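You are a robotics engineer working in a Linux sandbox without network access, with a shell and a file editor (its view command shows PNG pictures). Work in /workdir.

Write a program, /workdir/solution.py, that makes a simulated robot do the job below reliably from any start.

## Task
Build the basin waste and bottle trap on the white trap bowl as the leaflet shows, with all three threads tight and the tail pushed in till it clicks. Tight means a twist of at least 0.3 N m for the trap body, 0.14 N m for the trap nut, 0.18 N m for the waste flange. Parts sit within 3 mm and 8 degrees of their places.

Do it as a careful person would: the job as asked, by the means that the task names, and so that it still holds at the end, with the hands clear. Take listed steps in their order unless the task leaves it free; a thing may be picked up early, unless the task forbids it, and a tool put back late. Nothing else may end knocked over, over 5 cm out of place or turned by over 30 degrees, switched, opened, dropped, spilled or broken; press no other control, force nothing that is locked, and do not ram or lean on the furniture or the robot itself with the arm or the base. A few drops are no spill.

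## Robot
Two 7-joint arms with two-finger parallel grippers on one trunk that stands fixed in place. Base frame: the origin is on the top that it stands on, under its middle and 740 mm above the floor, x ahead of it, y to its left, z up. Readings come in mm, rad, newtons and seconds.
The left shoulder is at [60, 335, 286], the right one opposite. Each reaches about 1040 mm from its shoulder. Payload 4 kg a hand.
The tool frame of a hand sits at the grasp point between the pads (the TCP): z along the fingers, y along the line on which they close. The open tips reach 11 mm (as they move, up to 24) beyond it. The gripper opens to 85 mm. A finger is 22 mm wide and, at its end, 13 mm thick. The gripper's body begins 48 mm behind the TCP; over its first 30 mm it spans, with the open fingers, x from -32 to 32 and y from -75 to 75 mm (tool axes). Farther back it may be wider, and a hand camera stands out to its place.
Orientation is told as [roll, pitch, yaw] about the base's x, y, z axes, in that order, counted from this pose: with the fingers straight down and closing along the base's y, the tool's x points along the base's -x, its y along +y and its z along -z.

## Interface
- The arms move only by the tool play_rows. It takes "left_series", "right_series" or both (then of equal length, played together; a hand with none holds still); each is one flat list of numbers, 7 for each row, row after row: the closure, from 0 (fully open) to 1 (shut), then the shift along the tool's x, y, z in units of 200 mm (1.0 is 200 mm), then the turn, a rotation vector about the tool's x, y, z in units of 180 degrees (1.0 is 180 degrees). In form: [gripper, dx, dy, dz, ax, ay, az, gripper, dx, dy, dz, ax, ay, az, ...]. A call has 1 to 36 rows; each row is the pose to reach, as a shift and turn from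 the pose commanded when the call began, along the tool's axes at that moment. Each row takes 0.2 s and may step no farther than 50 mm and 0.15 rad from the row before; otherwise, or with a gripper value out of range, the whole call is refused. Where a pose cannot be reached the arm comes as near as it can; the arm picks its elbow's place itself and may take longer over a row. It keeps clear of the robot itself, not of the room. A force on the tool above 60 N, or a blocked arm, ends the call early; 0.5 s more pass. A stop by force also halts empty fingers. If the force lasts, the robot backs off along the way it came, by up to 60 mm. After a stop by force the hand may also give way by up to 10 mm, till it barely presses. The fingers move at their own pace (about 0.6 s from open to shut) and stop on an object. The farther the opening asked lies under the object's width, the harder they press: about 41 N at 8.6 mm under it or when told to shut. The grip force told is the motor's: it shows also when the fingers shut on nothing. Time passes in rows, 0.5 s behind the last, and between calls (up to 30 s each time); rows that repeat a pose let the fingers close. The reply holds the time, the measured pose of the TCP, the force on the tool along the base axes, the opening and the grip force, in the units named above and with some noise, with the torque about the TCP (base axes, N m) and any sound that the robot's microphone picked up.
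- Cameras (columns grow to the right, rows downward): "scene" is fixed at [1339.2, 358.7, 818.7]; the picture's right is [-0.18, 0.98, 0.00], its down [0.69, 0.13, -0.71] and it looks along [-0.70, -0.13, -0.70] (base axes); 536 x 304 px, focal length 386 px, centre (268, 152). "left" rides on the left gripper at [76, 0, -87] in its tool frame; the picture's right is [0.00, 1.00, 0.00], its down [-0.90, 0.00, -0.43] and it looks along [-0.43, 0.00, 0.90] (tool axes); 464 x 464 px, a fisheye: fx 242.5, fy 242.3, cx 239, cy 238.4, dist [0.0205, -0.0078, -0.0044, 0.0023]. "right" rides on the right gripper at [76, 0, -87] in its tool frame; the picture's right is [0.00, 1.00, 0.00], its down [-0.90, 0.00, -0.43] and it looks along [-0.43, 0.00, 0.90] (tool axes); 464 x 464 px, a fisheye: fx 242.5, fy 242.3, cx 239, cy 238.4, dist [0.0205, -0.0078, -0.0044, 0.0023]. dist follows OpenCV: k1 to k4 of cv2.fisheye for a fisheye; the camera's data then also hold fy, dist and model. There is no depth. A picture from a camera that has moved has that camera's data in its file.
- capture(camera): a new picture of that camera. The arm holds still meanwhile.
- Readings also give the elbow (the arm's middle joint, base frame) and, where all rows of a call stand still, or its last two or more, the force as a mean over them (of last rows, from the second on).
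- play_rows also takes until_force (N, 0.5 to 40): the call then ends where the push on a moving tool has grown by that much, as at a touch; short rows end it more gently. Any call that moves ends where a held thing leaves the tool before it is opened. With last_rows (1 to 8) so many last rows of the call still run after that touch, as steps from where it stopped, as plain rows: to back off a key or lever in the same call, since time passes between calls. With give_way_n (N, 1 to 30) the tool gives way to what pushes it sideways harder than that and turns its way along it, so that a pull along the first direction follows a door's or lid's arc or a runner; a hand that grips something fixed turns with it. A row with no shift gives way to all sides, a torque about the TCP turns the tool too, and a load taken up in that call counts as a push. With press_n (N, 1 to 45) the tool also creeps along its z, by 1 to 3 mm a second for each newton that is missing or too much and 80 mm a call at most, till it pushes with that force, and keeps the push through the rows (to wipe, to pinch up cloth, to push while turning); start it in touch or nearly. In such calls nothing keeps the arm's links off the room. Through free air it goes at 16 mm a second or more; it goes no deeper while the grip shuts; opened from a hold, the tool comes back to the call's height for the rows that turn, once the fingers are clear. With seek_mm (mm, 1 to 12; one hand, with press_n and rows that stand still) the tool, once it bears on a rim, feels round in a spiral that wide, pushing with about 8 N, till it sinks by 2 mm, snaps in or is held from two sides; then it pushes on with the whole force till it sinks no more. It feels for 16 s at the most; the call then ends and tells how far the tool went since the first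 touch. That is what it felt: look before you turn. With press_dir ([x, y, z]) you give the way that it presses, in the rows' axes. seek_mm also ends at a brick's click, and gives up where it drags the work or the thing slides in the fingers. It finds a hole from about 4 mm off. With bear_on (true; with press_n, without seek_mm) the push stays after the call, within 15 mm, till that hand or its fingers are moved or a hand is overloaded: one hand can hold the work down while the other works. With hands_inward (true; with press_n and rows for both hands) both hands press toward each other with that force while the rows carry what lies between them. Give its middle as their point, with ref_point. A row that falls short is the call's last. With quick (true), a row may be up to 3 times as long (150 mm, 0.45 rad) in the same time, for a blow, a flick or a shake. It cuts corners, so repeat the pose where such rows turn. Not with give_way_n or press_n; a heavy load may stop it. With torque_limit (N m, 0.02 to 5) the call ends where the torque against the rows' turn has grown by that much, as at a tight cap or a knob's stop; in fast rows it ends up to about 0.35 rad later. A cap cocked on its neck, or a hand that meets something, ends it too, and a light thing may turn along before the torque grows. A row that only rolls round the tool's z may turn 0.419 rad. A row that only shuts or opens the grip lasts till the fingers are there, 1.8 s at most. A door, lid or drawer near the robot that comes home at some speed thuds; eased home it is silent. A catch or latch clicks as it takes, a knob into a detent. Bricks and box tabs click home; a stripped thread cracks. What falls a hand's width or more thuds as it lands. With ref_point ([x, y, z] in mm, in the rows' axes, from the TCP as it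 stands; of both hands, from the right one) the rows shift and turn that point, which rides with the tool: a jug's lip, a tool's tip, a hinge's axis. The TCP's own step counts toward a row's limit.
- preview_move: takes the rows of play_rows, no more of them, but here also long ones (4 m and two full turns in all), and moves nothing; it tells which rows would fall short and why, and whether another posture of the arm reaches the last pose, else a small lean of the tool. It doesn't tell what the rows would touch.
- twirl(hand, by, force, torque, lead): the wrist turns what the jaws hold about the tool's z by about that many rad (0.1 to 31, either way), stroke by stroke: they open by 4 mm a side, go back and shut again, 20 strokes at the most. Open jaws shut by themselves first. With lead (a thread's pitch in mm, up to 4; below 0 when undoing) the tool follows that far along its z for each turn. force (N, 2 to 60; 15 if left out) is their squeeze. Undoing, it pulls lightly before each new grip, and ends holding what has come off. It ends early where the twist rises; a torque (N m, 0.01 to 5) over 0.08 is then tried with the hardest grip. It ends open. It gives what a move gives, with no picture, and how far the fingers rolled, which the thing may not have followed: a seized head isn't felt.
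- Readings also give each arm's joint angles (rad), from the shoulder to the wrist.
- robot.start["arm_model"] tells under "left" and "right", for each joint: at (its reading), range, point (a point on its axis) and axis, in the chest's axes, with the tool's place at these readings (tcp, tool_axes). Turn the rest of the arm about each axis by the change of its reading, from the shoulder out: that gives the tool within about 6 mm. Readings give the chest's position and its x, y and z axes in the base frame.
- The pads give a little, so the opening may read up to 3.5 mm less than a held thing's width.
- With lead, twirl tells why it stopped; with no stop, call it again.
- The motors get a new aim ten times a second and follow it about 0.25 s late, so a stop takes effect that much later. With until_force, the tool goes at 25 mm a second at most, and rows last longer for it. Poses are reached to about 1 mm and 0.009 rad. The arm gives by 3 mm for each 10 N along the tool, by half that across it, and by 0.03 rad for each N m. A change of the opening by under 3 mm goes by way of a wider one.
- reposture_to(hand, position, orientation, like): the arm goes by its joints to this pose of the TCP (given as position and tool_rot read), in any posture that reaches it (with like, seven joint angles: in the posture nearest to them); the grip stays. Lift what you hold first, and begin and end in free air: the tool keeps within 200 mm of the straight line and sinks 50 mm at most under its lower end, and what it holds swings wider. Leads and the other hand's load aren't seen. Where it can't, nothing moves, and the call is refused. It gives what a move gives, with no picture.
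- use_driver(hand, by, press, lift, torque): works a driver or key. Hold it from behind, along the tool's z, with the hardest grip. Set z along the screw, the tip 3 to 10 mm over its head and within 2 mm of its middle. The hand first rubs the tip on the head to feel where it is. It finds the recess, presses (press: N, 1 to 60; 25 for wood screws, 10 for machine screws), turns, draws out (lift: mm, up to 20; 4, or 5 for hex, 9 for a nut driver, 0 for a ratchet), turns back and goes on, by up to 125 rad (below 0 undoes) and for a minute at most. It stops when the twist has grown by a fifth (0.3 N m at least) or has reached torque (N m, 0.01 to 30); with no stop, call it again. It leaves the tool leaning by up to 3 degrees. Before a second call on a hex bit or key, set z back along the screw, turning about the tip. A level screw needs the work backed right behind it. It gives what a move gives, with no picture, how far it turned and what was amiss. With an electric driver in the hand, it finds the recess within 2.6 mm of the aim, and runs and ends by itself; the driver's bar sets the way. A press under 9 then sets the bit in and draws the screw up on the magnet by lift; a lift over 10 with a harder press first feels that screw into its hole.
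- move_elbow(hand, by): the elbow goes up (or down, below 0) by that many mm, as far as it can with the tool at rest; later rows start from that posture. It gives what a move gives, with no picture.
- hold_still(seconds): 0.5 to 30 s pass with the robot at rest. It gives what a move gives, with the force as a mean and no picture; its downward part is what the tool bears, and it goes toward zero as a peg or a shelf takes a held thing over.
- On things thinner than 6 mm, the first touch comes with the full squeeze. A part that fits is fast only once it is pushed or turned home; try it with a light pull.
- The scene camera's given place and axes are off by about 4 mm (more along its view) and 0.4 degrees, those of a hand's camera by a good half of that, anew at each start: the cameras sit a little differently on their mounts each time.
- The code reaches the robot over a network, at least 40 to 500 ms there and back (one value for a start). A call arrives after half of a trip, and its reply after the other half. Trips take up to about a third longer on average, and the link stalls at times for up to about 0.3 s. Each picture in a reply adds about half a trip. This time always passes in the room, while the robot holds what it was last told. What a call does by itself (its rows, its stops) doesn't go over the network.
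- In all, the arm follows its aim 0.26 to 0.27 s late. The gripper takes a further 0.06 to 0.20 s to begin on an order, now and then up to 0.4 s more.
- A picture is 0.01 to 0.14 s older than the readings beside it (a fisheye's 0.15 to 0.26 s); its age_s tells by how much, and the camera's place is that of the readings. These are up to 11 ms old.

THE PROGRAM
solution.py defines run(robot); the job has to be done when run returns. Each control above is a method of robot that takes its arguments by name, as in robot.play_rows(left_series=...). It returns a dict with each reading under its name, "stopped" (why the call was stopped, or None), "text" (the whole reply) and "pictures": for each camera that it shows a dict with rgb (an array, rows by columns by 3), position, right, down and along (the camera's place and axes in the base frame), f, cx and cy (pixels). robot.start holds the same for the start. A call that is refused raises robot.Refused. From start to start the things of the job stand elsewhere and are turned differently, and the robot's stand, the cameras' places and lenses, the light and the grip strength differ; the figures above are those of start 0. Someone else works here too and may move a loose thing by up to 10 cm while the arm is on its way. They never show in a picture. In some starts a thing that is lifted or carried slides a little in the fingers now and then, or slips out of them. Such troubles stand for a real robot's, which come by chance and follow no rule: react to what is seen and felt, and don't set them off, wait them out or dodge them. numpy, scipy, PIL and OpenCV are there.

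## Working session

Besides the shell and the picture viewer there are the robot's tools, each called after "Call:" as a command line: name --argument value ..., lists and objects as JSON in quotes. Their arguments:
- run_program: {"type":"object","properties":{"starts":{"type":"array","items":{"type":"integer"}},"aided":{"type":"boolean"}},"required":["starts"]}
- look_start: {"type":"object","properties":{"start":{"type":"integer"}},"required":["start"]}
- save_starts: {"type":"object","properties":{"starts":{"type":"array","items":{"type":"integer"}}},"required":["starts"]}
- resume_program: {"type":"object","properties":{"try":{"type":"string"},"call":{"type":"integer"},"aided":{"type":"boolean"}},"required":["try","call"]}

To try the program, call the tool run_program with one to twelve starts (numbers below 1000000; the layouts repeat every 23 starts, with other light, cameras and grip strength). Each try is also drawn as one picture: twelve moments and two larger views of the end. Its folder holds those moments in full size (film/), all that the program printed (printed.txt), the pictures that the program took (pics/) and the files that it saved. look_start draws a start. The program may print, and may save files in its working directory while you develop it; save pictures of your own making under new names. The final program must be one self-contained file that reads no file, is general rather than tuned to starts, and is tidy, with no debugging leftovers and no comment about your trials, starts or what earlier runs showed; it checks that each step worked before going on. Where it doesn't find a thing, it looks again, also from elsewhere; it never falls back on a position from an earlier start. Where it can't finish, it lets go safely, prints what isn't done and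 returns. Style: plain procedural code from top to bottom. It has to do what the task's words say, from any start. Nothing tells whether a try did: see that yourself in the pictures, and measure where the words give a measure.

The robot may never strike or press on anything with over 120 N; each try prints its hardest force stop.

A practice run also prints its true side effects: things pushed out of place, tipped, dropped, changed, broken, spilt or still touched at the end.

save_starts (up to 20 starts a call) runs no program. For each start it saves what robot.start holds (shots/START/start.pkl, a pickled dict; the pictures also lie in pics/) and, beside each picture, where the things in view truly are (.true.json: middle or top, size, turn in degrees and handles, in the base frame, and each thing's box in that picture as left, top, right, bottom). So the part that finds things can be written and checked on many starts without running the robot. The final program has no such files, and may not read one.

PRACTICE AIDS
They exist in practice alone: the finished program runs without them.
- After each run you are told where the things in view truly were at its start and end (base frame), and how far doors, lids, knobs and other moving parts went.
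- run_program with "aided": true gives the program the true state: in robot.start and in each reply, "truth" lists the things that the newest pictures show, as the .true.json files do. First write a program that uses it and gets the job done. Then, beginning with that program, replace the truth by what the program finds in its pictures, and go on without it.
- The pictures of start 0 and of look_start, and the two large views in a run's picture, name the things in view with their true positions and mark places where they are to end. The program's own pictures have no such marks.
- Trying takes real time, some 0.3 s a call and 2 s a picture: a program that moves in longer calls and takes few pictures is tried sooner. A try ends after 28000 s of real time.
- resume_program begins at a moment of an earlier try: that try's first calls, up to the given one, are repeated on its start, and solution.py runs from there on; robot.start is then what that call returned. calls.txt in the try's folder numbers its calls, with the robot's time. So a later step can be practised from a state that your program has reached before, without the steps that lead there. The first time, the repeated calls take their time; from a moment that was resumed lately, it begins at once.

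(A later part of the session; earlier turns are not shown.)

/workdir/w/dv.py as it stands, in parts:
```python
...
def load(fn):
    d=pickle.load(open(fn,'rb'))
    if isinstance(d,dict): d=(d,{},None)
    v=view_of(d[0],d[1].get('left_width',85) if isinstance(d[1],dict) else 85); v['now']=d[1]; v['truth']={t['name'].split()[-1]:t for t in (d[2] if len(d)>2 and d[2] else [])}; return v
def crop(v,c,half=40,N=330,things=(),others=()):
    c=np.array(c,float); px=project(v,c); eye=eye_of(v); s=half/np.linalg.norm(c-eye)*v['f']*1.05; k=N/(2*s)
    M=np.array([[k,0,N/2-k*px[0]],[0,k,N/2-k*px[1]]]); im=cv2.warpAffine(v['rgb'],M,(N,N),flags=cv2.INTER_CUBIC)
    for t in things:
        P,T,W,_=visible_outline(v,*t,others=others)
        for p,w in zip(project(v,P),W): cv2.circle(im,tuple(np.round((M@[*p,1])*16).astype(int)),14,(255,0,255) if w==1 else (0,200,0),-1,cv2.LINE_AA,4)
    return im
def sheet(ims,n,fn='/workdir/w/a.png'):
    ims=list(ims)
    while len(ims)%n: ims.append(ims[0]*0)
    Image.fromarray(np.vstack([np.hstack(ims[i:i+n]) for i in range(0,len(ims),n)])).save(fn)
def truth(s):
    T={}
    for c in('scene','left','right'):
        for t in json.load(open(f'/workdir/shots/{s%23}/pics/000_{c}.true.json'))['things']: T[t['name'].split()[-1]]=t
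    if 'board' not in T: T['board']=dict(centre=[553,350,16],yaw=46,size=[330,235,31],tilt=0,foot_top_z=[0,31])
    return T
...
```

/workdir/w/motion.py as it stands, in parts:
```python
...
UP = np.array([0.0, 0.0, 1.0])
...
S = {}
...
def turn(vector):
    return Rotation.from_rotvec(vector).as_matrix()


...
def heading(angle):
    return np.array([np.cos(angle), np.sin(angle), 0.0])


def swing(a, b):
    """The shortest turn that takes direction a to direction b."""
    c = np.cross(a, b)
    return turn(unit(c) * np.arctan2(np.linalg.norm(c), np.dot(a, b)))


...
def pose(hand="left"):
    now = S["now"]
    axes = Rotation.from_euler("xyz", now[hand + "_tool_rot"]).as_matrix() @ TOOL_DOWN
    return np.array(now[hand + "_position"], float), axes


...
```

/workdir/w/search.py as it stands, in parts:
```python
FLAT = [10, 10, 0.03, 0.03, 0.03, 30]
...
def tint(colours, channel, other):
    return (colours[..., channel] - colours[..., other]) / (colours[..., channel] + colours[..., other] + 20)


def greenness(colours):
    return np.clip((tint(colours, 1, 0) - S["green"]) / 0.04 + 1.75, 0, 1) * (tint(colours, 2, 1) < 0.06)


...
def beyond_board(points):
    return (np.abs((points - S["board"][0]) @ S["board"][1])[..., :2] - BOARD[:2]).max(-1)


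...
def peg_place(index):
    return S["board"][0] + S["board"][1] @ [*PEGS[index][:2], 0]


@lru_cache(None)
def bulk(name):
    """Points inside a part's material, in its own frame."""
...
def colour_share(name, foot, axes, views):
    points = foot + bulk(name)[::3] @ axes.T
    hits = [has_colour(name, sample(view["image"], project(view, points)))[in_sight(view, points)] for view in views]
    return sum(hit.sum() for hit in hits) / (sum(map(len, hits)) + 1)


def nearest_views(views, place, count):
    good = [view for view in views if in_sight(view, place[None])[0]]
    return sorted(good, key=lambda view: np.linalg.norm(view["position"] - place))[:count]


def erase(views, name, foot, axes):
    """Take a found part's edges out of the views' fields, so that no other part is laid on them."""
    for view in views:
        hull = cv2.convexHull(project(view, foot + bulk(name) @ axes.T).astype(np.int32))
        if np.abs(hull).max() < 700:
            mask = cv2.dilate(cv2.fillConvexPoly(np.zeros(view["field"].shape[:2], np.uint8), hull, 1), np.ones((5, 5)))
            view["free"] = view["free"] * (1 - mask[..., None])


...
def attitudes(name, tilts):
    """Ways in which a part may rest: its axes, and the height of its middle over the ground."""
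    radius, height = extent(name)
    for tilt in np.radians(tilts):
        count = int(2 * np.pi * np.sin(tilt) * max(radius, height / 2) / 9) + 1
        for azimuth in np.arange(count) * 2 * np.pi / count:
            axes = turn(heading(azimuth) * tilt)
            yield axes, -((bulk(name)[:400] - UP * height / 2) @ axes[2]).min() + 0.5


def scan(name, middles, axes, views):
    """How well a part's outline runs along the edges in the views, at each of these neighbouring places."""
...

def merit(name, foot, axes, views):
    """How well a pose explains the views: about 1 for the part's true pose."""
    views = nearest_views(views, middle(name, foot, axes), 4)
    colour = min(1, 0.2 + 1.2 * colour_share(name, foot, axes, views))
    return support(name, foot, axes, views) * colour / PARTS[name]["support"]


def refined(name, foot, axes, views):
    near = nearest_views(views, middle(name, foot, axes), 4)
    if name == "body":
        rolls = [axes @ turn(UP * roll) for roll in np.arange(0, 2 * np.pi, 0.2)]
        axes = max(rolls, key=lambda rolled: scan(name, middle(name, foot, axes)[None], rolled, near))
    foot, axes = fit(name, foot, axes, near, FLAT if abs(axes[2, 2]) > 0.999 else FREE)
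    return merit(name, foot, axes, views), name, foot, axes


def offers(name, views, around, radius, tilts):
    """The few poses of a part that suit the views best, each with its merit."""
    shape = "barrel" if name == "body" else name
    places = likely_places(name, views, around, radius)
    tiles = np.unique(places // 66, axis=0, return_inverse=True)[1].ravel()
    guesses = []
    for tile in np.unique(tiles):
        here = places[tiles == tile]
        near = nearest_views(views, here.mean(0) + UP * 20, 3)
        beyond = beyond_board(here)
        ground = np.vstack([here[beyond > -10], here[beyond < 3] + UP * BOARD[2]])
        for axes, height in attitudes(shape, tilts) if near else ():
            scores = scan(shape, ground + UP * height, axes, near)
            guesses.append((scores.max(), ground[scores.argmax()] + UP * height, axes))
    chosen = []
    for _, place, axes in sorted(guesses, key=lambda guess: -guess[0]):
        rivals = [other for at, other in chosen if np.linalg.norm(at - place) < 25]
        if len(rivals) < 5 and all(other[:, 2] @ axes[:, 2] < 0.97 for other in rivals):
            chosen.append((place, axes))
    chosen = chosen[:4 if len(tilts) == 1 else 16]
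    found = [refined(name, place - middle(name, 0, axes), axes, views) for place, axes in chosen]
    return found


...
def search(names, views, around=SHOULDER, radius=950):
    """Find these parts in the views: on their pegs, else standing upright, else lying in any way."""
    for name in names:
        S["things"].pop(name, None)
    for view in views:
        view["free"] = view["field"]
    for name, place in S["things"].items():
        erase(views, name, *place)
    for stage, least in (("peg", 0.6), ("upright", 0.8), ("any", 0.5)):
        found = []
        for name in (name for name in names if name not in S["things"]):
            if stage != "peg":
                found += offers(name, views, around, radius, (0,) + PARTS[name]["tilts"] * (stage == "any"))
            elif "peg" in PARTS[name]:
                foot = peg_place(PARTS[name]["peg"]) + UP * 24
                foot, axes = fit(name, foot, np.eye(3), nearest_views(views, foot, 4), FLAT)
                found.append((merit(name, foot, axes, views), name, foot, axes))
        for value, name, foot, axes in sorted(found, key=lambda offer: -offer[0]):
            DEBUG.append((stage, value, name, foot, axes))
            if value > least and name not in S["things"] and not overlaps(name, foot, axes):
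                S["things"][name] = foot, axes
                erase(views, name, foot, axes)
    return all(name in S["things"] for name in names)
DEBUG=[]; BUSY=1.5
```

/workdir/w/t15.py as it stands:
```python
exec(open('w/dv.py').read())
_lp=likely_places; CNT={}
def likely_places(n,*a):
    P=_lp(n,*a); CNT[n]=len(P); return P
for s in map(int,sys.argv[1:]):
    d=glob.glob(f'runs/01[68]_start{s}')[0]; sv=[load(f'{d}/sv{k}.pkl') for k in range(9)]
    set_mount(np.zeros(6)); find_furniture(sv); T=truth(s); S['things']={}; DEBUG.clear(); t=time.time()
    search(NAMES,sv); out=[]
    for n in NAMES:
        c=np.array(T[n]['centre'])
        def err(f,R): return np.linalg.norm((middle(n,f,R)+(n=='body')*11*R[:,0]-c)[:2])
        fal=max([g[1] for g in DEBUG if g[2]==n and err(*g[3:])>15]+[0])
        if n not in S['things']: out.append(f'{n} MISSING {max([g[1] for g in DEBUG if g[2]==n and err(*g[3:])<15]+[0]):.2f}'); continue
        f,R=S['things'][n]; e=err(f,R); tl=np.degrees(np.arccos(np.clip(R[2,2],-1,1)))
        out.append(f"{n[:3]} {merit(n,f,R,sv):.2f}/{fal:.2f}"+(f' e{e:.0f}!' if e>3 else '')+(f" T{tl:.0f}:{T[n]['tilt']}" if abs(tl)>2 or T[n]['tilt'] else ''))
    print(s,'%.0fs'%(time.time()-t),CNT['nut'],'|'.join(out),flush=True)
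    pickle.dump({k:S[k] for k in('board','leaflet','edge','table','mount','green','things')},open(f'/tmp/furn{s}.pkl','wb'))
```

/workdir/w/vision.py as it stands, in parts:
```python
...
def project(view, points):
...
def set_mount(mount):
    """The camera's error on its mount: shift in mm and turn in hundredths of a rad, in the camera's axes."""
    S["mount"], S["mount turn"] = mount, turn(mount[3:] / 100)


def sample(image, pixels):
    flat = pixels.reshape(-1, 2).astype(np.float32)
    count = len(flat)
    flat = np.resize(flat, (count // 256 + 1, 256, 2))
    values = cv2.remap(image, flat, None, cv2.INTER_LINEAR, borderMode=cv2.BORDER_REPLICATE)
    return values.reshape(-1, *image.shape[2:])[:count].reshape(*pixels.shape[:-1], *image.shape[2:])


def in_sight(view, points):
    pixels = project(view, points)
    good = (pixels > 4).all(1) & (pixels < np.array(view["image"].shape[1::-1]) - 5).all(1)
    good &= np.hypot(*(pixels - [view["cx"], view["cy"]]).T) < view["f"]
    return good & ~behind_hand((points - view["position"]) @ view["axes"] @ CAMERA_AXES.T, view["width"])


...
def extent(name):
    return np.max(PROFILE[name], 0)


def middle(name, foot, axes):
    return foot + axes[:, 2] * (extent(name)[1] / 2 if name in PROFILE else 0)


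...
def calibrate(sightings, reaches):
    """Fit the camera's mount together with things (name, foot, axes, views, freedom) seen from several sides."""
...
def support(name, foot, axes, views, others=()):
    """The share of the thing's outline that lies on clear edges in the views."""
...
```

View /workdir/w/a.png

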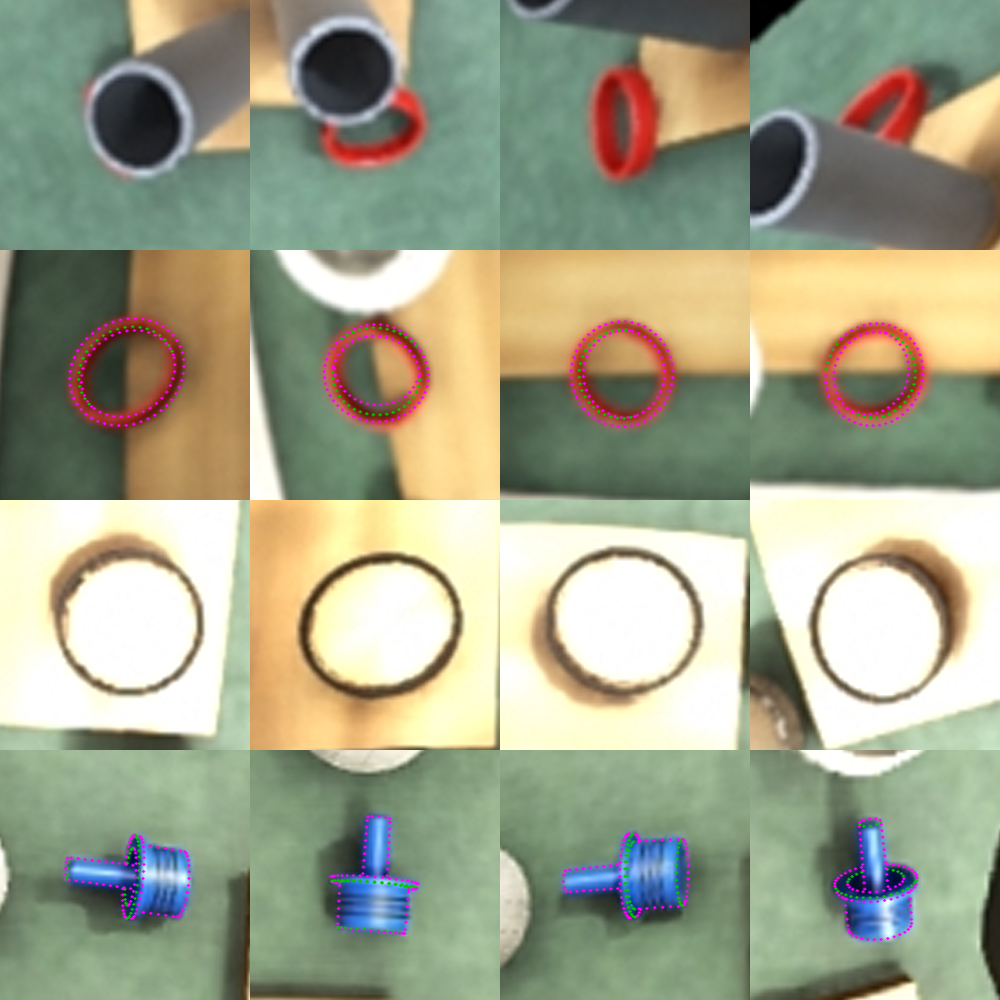

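```bash
cd /workdir && python3 - <<'E'
s=open('w/search.py').read()
s=s.replace('''* (tint(colours, 2, 1) < 0.06)''','''* (tint(colours, 2, 1) < 0.06)''')
a=s.index('def nearest_views'); b=s.index('def erase')
s=s[:a]+'''def nearest_views(views, place, count):
    """The views that show this place best: near ones in which no other part is in the way."""
    ring = place + 15 * np.array([heading(angle) for angle in range(6)])
    good = [view for view in views if in_sight(view, place[None])[0]]
    return sorted(good, key=lambda view: np.linalg.norm(view["position"] - place)
                  - 250 * sample(view["free"], project(view, ring))[:, 2].mean())[:count]


'''+s[b:]
s=s.replace('''@lru_cache(None)
def bulk''','''def ground(points, margin=0.0):
    """The height of the table, the board or a peg under these points."""
    height = (beyond_board(points) < margin) * BOARD[2]
    for index, (_, _, radius, top) in enumerate(PEGS):
        distance = np.linalg.norm((points - peg_place(index))[..., :2], axis=-1)
        hollow = (index > 3) * (radius - 2.5 - margin)
        height = np.where((distance < radius + margin) & (distance >= hollow), top, height)
    return height


@lru_cache(None)
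def bulk''')
a=s.index('def merit'); b=s.index('def refined')
s=s[:a]+'''def can_rest(name, foot, axes):
    """Whether the ground bears a part in this pose, on all sides of its middle."""
    points = foot + bulk(name) @ axes.T
    touching = points[points[:, 2] - ground(points, 1.5) < 4] - middle(name, foot, axes)
    borne = all((touching @ heading(angle) > -4).any() for angle in np.arange(0, 6.2, 0.4))
    return borne and (points[:, 2] - ground(points, -3)).min() > -4


def merit(name, foot, axes, views, others=()):
    """How well a pose explains the views: about 1 for the part's true pose."""
    colour = min(1, 0.2 + 1.2 * colour_share(name, foot, axes, views))
    return support(name, foot, axes, views, others) * colour / PARTS[name]["support"]


'''+s[b:]
s=s.replace('''    return merit(name, foot, axes, views), name, foot, axes


def offers''','''    likely = (1 if can_rest(name, foot, axes) else 0.75) * (1 if axes[2, 2] > 0.999 else 0.95)
    return merit(name, foot, axes, near) * likely, name, foot, axes


def offers''')
s=s.replace('''                foot = peg_place(PARTS[name]["peg"]) + UP * 24
                foot, axes = fit(name, foot, np.eye(3), nearest_views(views, foot, 4), FLAT)
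                found.append((merit(name, foot, axes, views), name, foot, axes))
''','''                found.append(refined(name, peg_place(PARTS[name]["peg"]) + UP * PEGS[0][3], np.eye(3), views))
''')
s=s.replace('''        ground = np.vstack(''','''        spots = np.vstack(''').replace('scan(shape, ground + UP','scan(shape, spots + UP').replace('ground[scores.argmax()]','spots[scores.argmax()]')
s=s.replace('''            yield axes, -((bulk(name)[:400] - UP * height / 2) @ axes[2]).min() + 0.5''','''            yield axes, max(r * np.sin(tilt) - (z - height / 2) * np.cos(tilt) for r, z in PROFILE[name] + [(0, 0)])''')
s=s.replace('''    found = [refined(name, place - middle(name, 0, axes), axes, views) for place, axes in chosen]
    return found''','''    return [refined(name, place - middle(name, 0, axes), axes, views) for place, axes in chosen]''')
open('w/search.py','w').write(s)
s=open('w/t15.py').read()
s=s.replace('''merit(n,f,R,sv):.2f''','''max(g[1] for g in DEBUG if g[3] is f):.2f''')
open('w/t15.py','w').write(s)
E
python3 w/t15.py 23 25 28 31 33 34 37 44 > /tmp/o1 2>&1 & python3 w/t15.py 24 26 36 39 41 46 >/tmp/o2 2>&1; wait; cat /tmp/o1 /tmp/o2
```

```text
23 19s 18851 bow 1.09/0.53|sea 1.15/0.00|tub 1.08/0.00|bod 1.10/0.63|was 0.87/0.00 T18:31|nut 1.00/0.66|tai 1.10/0.00|gas 1.07/0.00|fla 1.16/0.61|bas 1.09/0.42|cov 1.08/0.62
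25 21s 19947 bow 1.08/0.45|sea 1.20/0.00|tub 1.03/0.00|bod 0.99/0.54|was 0.83/0.06 T29:29|nut 1.09/0.52|tai 1.03/0.00|gas 1.09/0.00|fla 0.92/0.66|bas 1.06/0.41|cov 1.08/0.62
28 58s 15278 bow 0.98/0.49|sea 1.15/0.00|tub 0.90/0.00|bod 0.96/0.64|was 0.85/0.06|nut 0.91/0.67 T17:17|tai 1.01/0.00|gas 1.02/0.00|fla 0.90/0.45|bas 0.98/0.39|cov 1.05/0.43
31 106s 20130 bow 0.70/0.53|sea 0.98/0.00|tub 0.83/0.00|bod 0.83/0.62|was 0.80/0.10|nut 0.95/0.54|tai 0.79/0.00|gas 0.89/0.00|fla 0.76/0.65|bas 0.61/0.45 T21:0|cov 0.92/0.59
33 48s 19281 bow 0.95/0.46|sea 1.04/0.00|tub 0.94/0.00|bod 0.94/0.64|was 1.13/0.06|nut 0.97/0.47|tai 0.95/0.00|gas 0.97/0.00|fla 0.70/0.60 T41:43|bas 1.03/0.41|cov 1.02/0.57
34 54s 14673 bow 1.01/0.40|sea 1.18/0.00|tub 0.91/0.00|bod 0.85/0.48|was 1.08/0.00|nut 0.98/0.57 T21:20|tai 1.02/0.00|gas 0.90/0.00|fla 0.84/0.53 T0:5|bas 1.01/0.38|cov 1.15/0.52
37 14s 20006 bow 0.99/0.47|sea 1.11/0.00|tub 0.95/0.00|bod 0.82/0.55|was 1.06/0.06|nut 1.10/0.63|tai 0.94/0.00|gas 0.88/0.00|fla 0.98/0.65 T0:4|bas 1.18/0.39|cov 0.91/0.44
44 16s 19728 bow 1.03/0.52|sea 1.15/0.00|tub 1.02/0.00|bod 1.08/0.58|was 0.95/0.05 T26:25|nut 1.10/0.53|tai 1.07/0.00|gas 0.96/0.00|fla 1.05/0.77|bas 0.74/0.52 T83:82|cov 1.26/0.49
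24 143s 19177 bow 1.02/0.44|sea 1.14/0.00|tub 0.92/0.00|bod 0.93/0.60 T15:16|was 0.95/0.06 T17:25|nut 0.97/0.55|tai 0.90/0.00|gas 0.98/0.00|fla 0.75/0.62 T10:0|bas 0.98/0.38|cov 1.00/0.50
26 15s 19861 bow 1.09/0.50|sea 1.16/0.00|tub 0.86/0.00|bod 0.96/0.61|was 1.22/0.06|nut 0.97/0.48|tai 1.02/0.00|gas 0.94/0.00|fla 0.85/0.65 T0:6|bas 1.00/0.40|cov 0.94/0.60
36 20s 20843 bow 1.12/0.43|sea 1.15/0.00|tub 1.01/0.00|bod 1.00/0.65|was 1.01/0.09 T18:29|nut 1.09/0.67|tai 1.08/0.00|gas 1.10/0.00|fla 1.12/0.68|bas 1.12/0.41|cov 0.96/0.57
39 56s 16501 bow 1.04/0.42|sea 1.23/0.00|tub 0.94/0.00|bod 0.96/0.56|was 0.97/0.04|nut 1.04/0.59 T16:16|tai 1.14/0.00|gas 1.03/0.00|fla 1.02/0.49|bas 1.06/0.35|cov 0.81/0.59
41 51s 14490 bow 1.10/0.55|sea 1.16/0.00|tub 1.07/0.00|bod 1.14/0.62|was 1.20/0.07|nut 1.02/0.69 T17:17|tai 1.07/0.00|gas 1.06/0.00|fla 1.10/0.55|bas 1.09/0.41|cov 1.09/0.54
46 20s 20182 bow 1.03/0.47|sea 1.16/0.00|tub 0.96/0.00|bod 0.95/0.53|was 0.90/0.00 T27:31|nut 1.01/0.59|tai 0.98/0.00|gas 0.94/0.00|fla 1.08/0.59|bas 1.02/0.41|cov 1.05/0.56
```

```bash
cd /workdir && cat > w/t17.py <<'E'
exec(open('w/dv.py').read())
# survey-only calibration -> consistency of single close views; in tool axes
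for s in range(35,47):
    d=f'runs/018_start{s}'; sv=[load(f'{d}/sv{k}.pkl') for k in range(9)]; T=truth(s)
    S.update(pickle.load(open(f'/tmp/furn{s}.pkl','rb'))); set_mount(S['mount'])
    th={n:p for n,p in S['things'].items() if p[1][2,2]>.999}
    res=[]
    for mode in range(2):
        if mode: calibrate([('board',*S['board'],sv,FLAT)]+[(n,*p,nearest_views(sv,p[0],5),FLAT) for n,p in th.items()],(3,2.5,2,2))
        A=[];b=[]
        for n,p in th.items():
            if T[n]['tilt']: continue
            f=p[0]*[1,1,0]+UP*T[n]['foot_top_z'][0]
            vs=[load(f'{d}/{n}{k}.pkl') for k in (0,1)]; F=[fit(n,f,p[1],[v],FLAT)[0] for v in vs]; Q=[(v['axes']@CAMERA_AXES.T)[:2,:2] for v in vs]
            A.append(Q[0]-Q[1]); b.append((F[0]-F[1])[:2])
        A=np.vstack(A); b=np.hstack(b); e=np.linalg.lstsq(A,b,rcond=None)[0]; res.append(f'e {e} rms {np.std(b-A@e):.2f} mount {S["mount"]}')
    print(s,*res)
E
python3 w/t17.py
```

```text
35 e [-0.63  0.17] rms 0.24 mount [ 0.95  0.54 -2.11  0.17  0.14  0.33] e [-0.11  0.16] rms 0.22 mount [ 1.1  -0.19 -1.24  0.09  0.06  0.36]
36 e [-0.76  0.11] rms 0.28 mount [ 2.8   2.01  1.88 -0.4   0.07 -0.07] e [-0.08  0.11] rms 0.23 mount [ 2.77  1.03  2.61 -0.54  0.08 -0.08]
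37 e [-0.39  0.24] rms 0.51 mount [ 0.28 -0.37  0.42  0.17 -0.11 -0.01] e [-0.24  0.21] rms 0.21 mount [ 0.59 -0.83  0.97  0.1  -0.23 -0.01]
38 e [-0.62  0.21] rms 0.24 mount [-0.36  1.28  1.75 -0.09 -0.03 -0.39] e [-0.18  0.21] rms 0.25 mount [-0.29  0.61  2.6  -0.17 -0.06 -0.37]
39 e [-0.72  0.18] rms 0.27 mount [ 0.12 -0.27 -4.2   0.03  0.06  0.01] e [-0.21 -0.06] rms 0.23 mount [-0.27 -0.87 -3.52 -0.01  0.13  0.05]
40 e [-0.53  0.19] rms 0.39 mount [ 2.77  0.62 -1.92 -0.12  0.25  0.35] e [-0.13  0.18] rms 0.36 mount [ 2.77  0.06 -1.27 -0.18  0.24  0.36]
41 e [-0.53  0.01] rms 0.28 mount [ 0.76  1.76  2.15 -0.25  0.3   0.11] e [-0.03  0.07] rms 0.24 mount [ 0.9   1.01  3.06 -0.35  0.27  0.11]
42 e [-0.5  -0.06] rms 0.26 mount [ 1.94 -0.1   0.37  0.31  0.5   0.06] e [0.14 0.16] rms 0.23 mount [ 2.5  -1.11  1.15  0.13  0.34  0.01]
43 e [-0.44  0.08] rms 0.58 mount [ 0.8   1.55 -2.83 -0.07  0.36  0.  ] e [0.06 0.06] rms 0.25 mount [ 1.14  0.54 -2.02 -0.24  0.25 -0.01]
44 e [-0.68  0.15] rms 0.25 mount [ 2.97 -0.46  0.13  0.24  0.12  0.06] e [0.02 0.28] rms 0.24 mount [ 3.36 -1.52  0.97  0.07 -0.01  0.05]
45 e [-0.63  0.2 ] rms 0.58 mount [-2.27  0.51 -4.02  0.19 -0.38  0.03] e [-0.16  0.13] rms 0.39 mount [-2.3  -0.29 -3.14  0.07 -0.41  0.05]
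46 e [-0.49 -0.01] rms 0.25 mount [ 2.09  1.57 -2.19 -0.27 -0.17 -0.08] e [0.06 0.11] rms 0.22 mount [ 2.41  0.77 -1.58 -0.4  -0.26 -0.12]
```

```bash
cd /workdir && cat >> w/search.py <<'E'


def refit(name, views):
    """The best pose of a part near where it was last seen, with its merit."""
    foot, axes = S["things"][name]
    place = middle(name, foot, axes)
    starts = [(place - middle(name, 0, leaned), leaned) for leaned in
              [axes] + [turn(heading(angle) * 0.25) @ axes for angle in np.arange(0, 6, np.pi / 3)]]
    if axes[2, 2] > 0.8:
        level = swing(axes[:, 2], UP) @ axes
        starts += [(place * [1, 1, 0] + UP * z, level) for z in (0, BOARD[2], 17, PEGS[0][3]) if abs(z - foot[2]) < 8]
    return max((refined(name, *start, views) for start in starts), key=lambda offer: offer[0])
E
cat > w/t18.py <<'E'
exec(open('w/dv.py').read())
ims=[]
for s in range(35,47):
    d=f'runs/018_start{s}'; sv=[load(f'{d}/sv{k}.pkl') for k in range(9)]; T=truth(s)
    S.update(pickle.load(open(f'/tmp/furn{s}.pkl','rb'))); set_mount(S['mount'])
    th={n:p for n,p in S['things'].items() if p[1][2,2]>.999}
    calibrate([('board',*S['board'],sv,FLAT)]+[(n,*p,nearest_views(sv,p[0],5),FLAT) for n,p in th.items()],(3,2.5,2,2))
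    out=[]
    for n in S['things']:
        vs=[load(f'{d}/{n}{k}.pkl') for k in (0,1)]
        m,_,f,R=refit(n,vs); tl=np.degrees(np.arccos(np.clip(R[2,2],-1,1))); pts=f+bulk(n)@R.T
        if T[n]['tilt'] or tl>1 or m<.85 or abs(f[2]-T[n]['foot_top_z'][0])>1:
            out.append(f"{n} m{m:.2f} T{tl:.0f}:{T[n]['tilt']} z{pts[:,2].min():.1f}..{pts[:,2].max():.1f}:{T[n]['foot_top_z']} rest{int(can_rest(n,f,R))}")
            if T[n]['tilt'] or tl>1: ims+=[crop(v,middle(n,f,R),1.6*max(extent(n)[0],extent(n)[1]/2),220,[(n,f,R)]) for v in vs]
    print(s,' | '.join(out))
sheet(ims,6)
E
python3 w/t18.py
```

```text
Traceback (most recent call last):
  File "/workdir/w/t18.py", line 11, in <module>
    m,_,f,R=refit(n,vs); tl=np.degrees(np.arccos(np.clip(R[2,2],-1,1))); pts=f+bulk(n)@R.T
            ~~~~~^^^^^^
  File "/workdir/w/search.py", line 274, in refit
    return max((refined(name, *start, views) for start in starts), key=lambda offer: offer[0])
  File "/workdir/w/search.py", line 274, in <genexpr>
    return max((refined(name, *start, views) for start in starts), key=lambda offer: offer[0])
                ~~~~~~~^^^^^^^^^^^^^^^^^^^^^
  File "/workdir/w/search.py", line 201, in refined
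    axes = max(rolls, key=lambda rolled: scan(name, middle(name, foot, axes)[None], rolled, near))
  File "/workdir/w/search.py", line 201, in <lambda>
    axes = max(rolls, key=lambda rolled: scan(name, middle(name, foot, axes)[None], rolled, near))
                                         ~~~~^^^^^^^^^^^^^^^^^^^^^^^^^^^^^^^^^^^^^^^^^^^^^^^^^^^^
  File "/workdir/w/search.py", line 177, in scan
    values = sample(view["blurred"], project(view, points + (middles - centre)[:, None]))
                    ~~~~^^^^^^^^^^^
KeyError: 'blurred'
```

View /workdir/w/a.png

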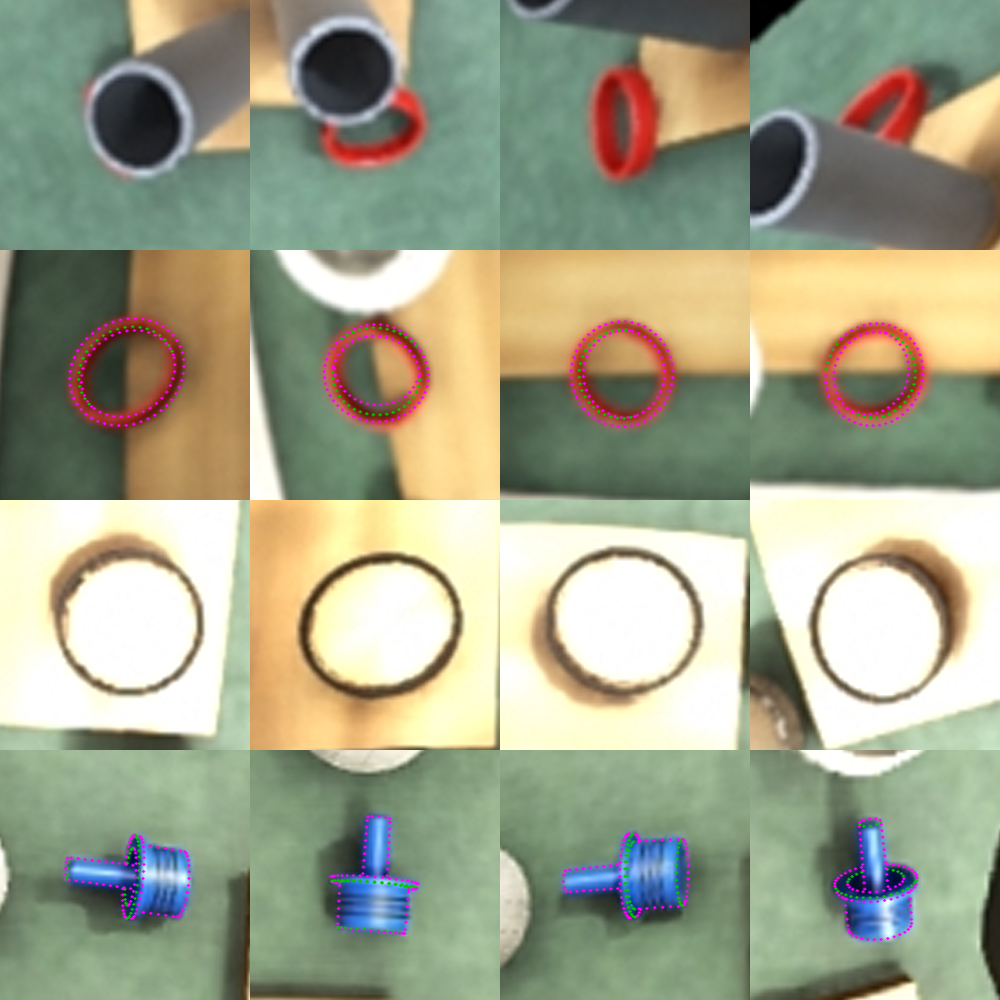

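```bash
cd /workdir && python3 - <<'E'
s=open('w/search.py').read()
s=s.replace('''    if name == "body":
        rolls = [axes @ turn(UP * roll) for roll in np.arange(0, 2 * np.pi, 0.2)]
        axes = max(rolls, key=lambda rolled: scan(name, middle(name, foot, axes)[None], rolled, near))
''','')
s=s.replace('''    chosen = chosen[:4 if len(tilts) == 1 else 16]
    return [refined(name, place - middle(name, 0, axes), axes, views) for place, axes in chosen]''','''    found = []
    for place, axes in chosen[:4 if len(tilts) == 1 else 16]:
        if name == "body":
            near = nearest_views(views, place, 4)
            rolls = [axes @ turn(UP * roll) for roll in np.arange(0, 2 * np.pi, 0.2)]
            axes = max(rolls, key=lambda rolled: scan(name, place[None], rolled, near))
        found.append(refined(name, place - middle(name, 0, axes), axes, views))
    return found''')
open('w/search.py','w').write(s)
E
python3 w/t18.py
```

```text
35 cover m1.08 T2:0 z0.4..25.9:[0.0, 26.0] rest1 | nut m1.00 T2:0 z-0.7..20.8:[0.0, 21.0] rest1
36 gasket m1.13 T1:0 z24.3..29.3:[24.0, 29.0] rest1 | flange m1.11 T2:0 z-0.2..17.6:[0.0, 18.0] rest1 | basket m1.11 T2:0 z0.1..41.8:[0.0, 42.0] rest1 | nut m1.04 T1:0 z-0.4..20.3:[0.0, 21.0] rest1 | cover m1.12 T1:0 z0.8..26.4:[0.0, 26.0] rest1 | washer m1.08 T27:29 z3.3..24.3:[-3.0, 28.0] rest1
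37 tail m0.77 T0:0 z24.3..104.8:[24.0, 105.0] rest1 | gasket m0.79 T2:0 z23.7..29.7:[24.0, 29.0] rest1 | basket m1.05 T2:0 z0.9..42.7:[0.0, 42.0] rest1 | nut m1.09 T1:0 z0.1..20.8:[0.0, 21.0] rest1 | washer m1.09 T2:0 z15.7..23.7:[14.0, 23.0] rest1 | flange m0.88 T5:4 z14.4..34.7:[12.0, 36.0] rest1 | body m0.82 T0:0 z0.3..77.3:[0.0, 78.0] rest1
38 gasket m1.06 T2:0 z23.7..29.6:[24.0, 29.0] rest1 | basket m1.17 T1:0 z0.8..42.5:[0.0, 42.0] rest1 | nut m0.94 T2:0 z14.2..35.3:[14.0, 35.0] rest1 | cover m1.21 T1:0 z1.4..27.0:[0.0, 26.0] rest1 | flange m1.15 T2:0 z0.0..18.1:[0.0, 18.0] rest1 | body m1.04 T94:94 z1.5..57.0:[-4.0, 57.0] rest1
39 basket m1.05 T1:0 z0.3..42.1:[0.0, 42.0] rest1 | flange m1.02 T1:0 z0.7..18.4:[0.0, 18.0] rest1 | washer m1.24 T2:0 z1.8..9.7:[0.0, 9.0] rest1 | nut m0.93 T17:16 z1.5..34.2:[0.0, 35.0] rest1
40 gasket m1.01 T2:0 z23.6..29.0:[24.0, 29.0] rest1 | basket m1.15 T1:0 z0.5..42.2:[0.0, 42.0] rest1 | flange m0.85 T2:0 z13.8..31.9:[14.0, 32.0] rest1 | cover m1.00 T1:0 z-0.1..25.5:[0.0, 26.0] rest1 | washer m1.20 T2:0 z1.5..9.3:[0.0, 9.0] rest1 | body m1.10 T94:93 z2.2..58.5:[-11.0, 62.0] rest1
41 basket m1.16 T2:0 z0.5..42.3:[0.0, 42.0] rest1 | cover m1.18 T1:0 z0.6..26.2:[0.0, 26.0] rest1 | nut m1.02 T16:17 z1.8..34.2:[-1.0, 37.0] rest1
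42 seal m1.16 T1:0 z23.7..26.7:[24.0, 28.0] rest1 | gasket m1.07 T2:0 z22.9..28.3:[24.0, 29.0] rest1 | nut m0.98 T1:0 z-0.6..20.3:[0.0, 21.0] rest1 | flange m0.87 T2:0 z16.3..34.3:[17.0, 35.0] rest1
43 gasket m1.08 T2:0 z23.6..28.9:[24.0, 29.0] rest1 | seal m1.18 T1:0 z24.1..27.2:[24.0, 28.0] rest1 | cover m1.27 T1:0 z0.4..26.0:[0.0, 26.0] rest1 | basket m1.15 T1:0 z0.3..41.9:[0.0, 42.0] rest1 | flange m1.00 T2:0 z13.6..31.9:[14.0, 32.0] rest1 | nut m0.94 T2:0 z14.0..35.1:[14.0, 35.0] rest1
44 seal m1.14 T1:0 z24.1..27.4:[24.0, 28.0] rest1 | gasket m1.10 T2:0 z23.3..29.1:[24.0, 29.0] rest1 | nut m0.95 T2:0 z-1.2..20.4:[0.0, 21.0] rest1 | flange m1.06 T2:0 z-0.2..17.5:[0.0, 18.0] rest1 | washer m1.13 T24:25 z3.8..22.8:[-2.0, 26.0] rest1 | basket m0.74 T80:82 z1.7..29.6:[-8.0, 39.0] rest1
45 gasket m1.09 T1:0 z24.4..29.3:[24.0, 29.0] rest1 | cover m1.10 T0:0 z15.3..40.8:[14.0, 40.0] rest1
46 seal m1.19 T1:0 z23.6..26.7:[24.0, 28.0] rest1 | gasket m1.07 T2:0 z23.8..29.0:[24.0, 29.0] rest1 | basket m1.14 T1:0 z-0.1..41.7:[0.0, 42.0] rest1 | nut m0.98 T3:0 z14.0..35.9:[14.0, 35.0] rest1 | washer m1.07 T29:31 z3.6..25.4:[-4.0, 31.0] rest1
```

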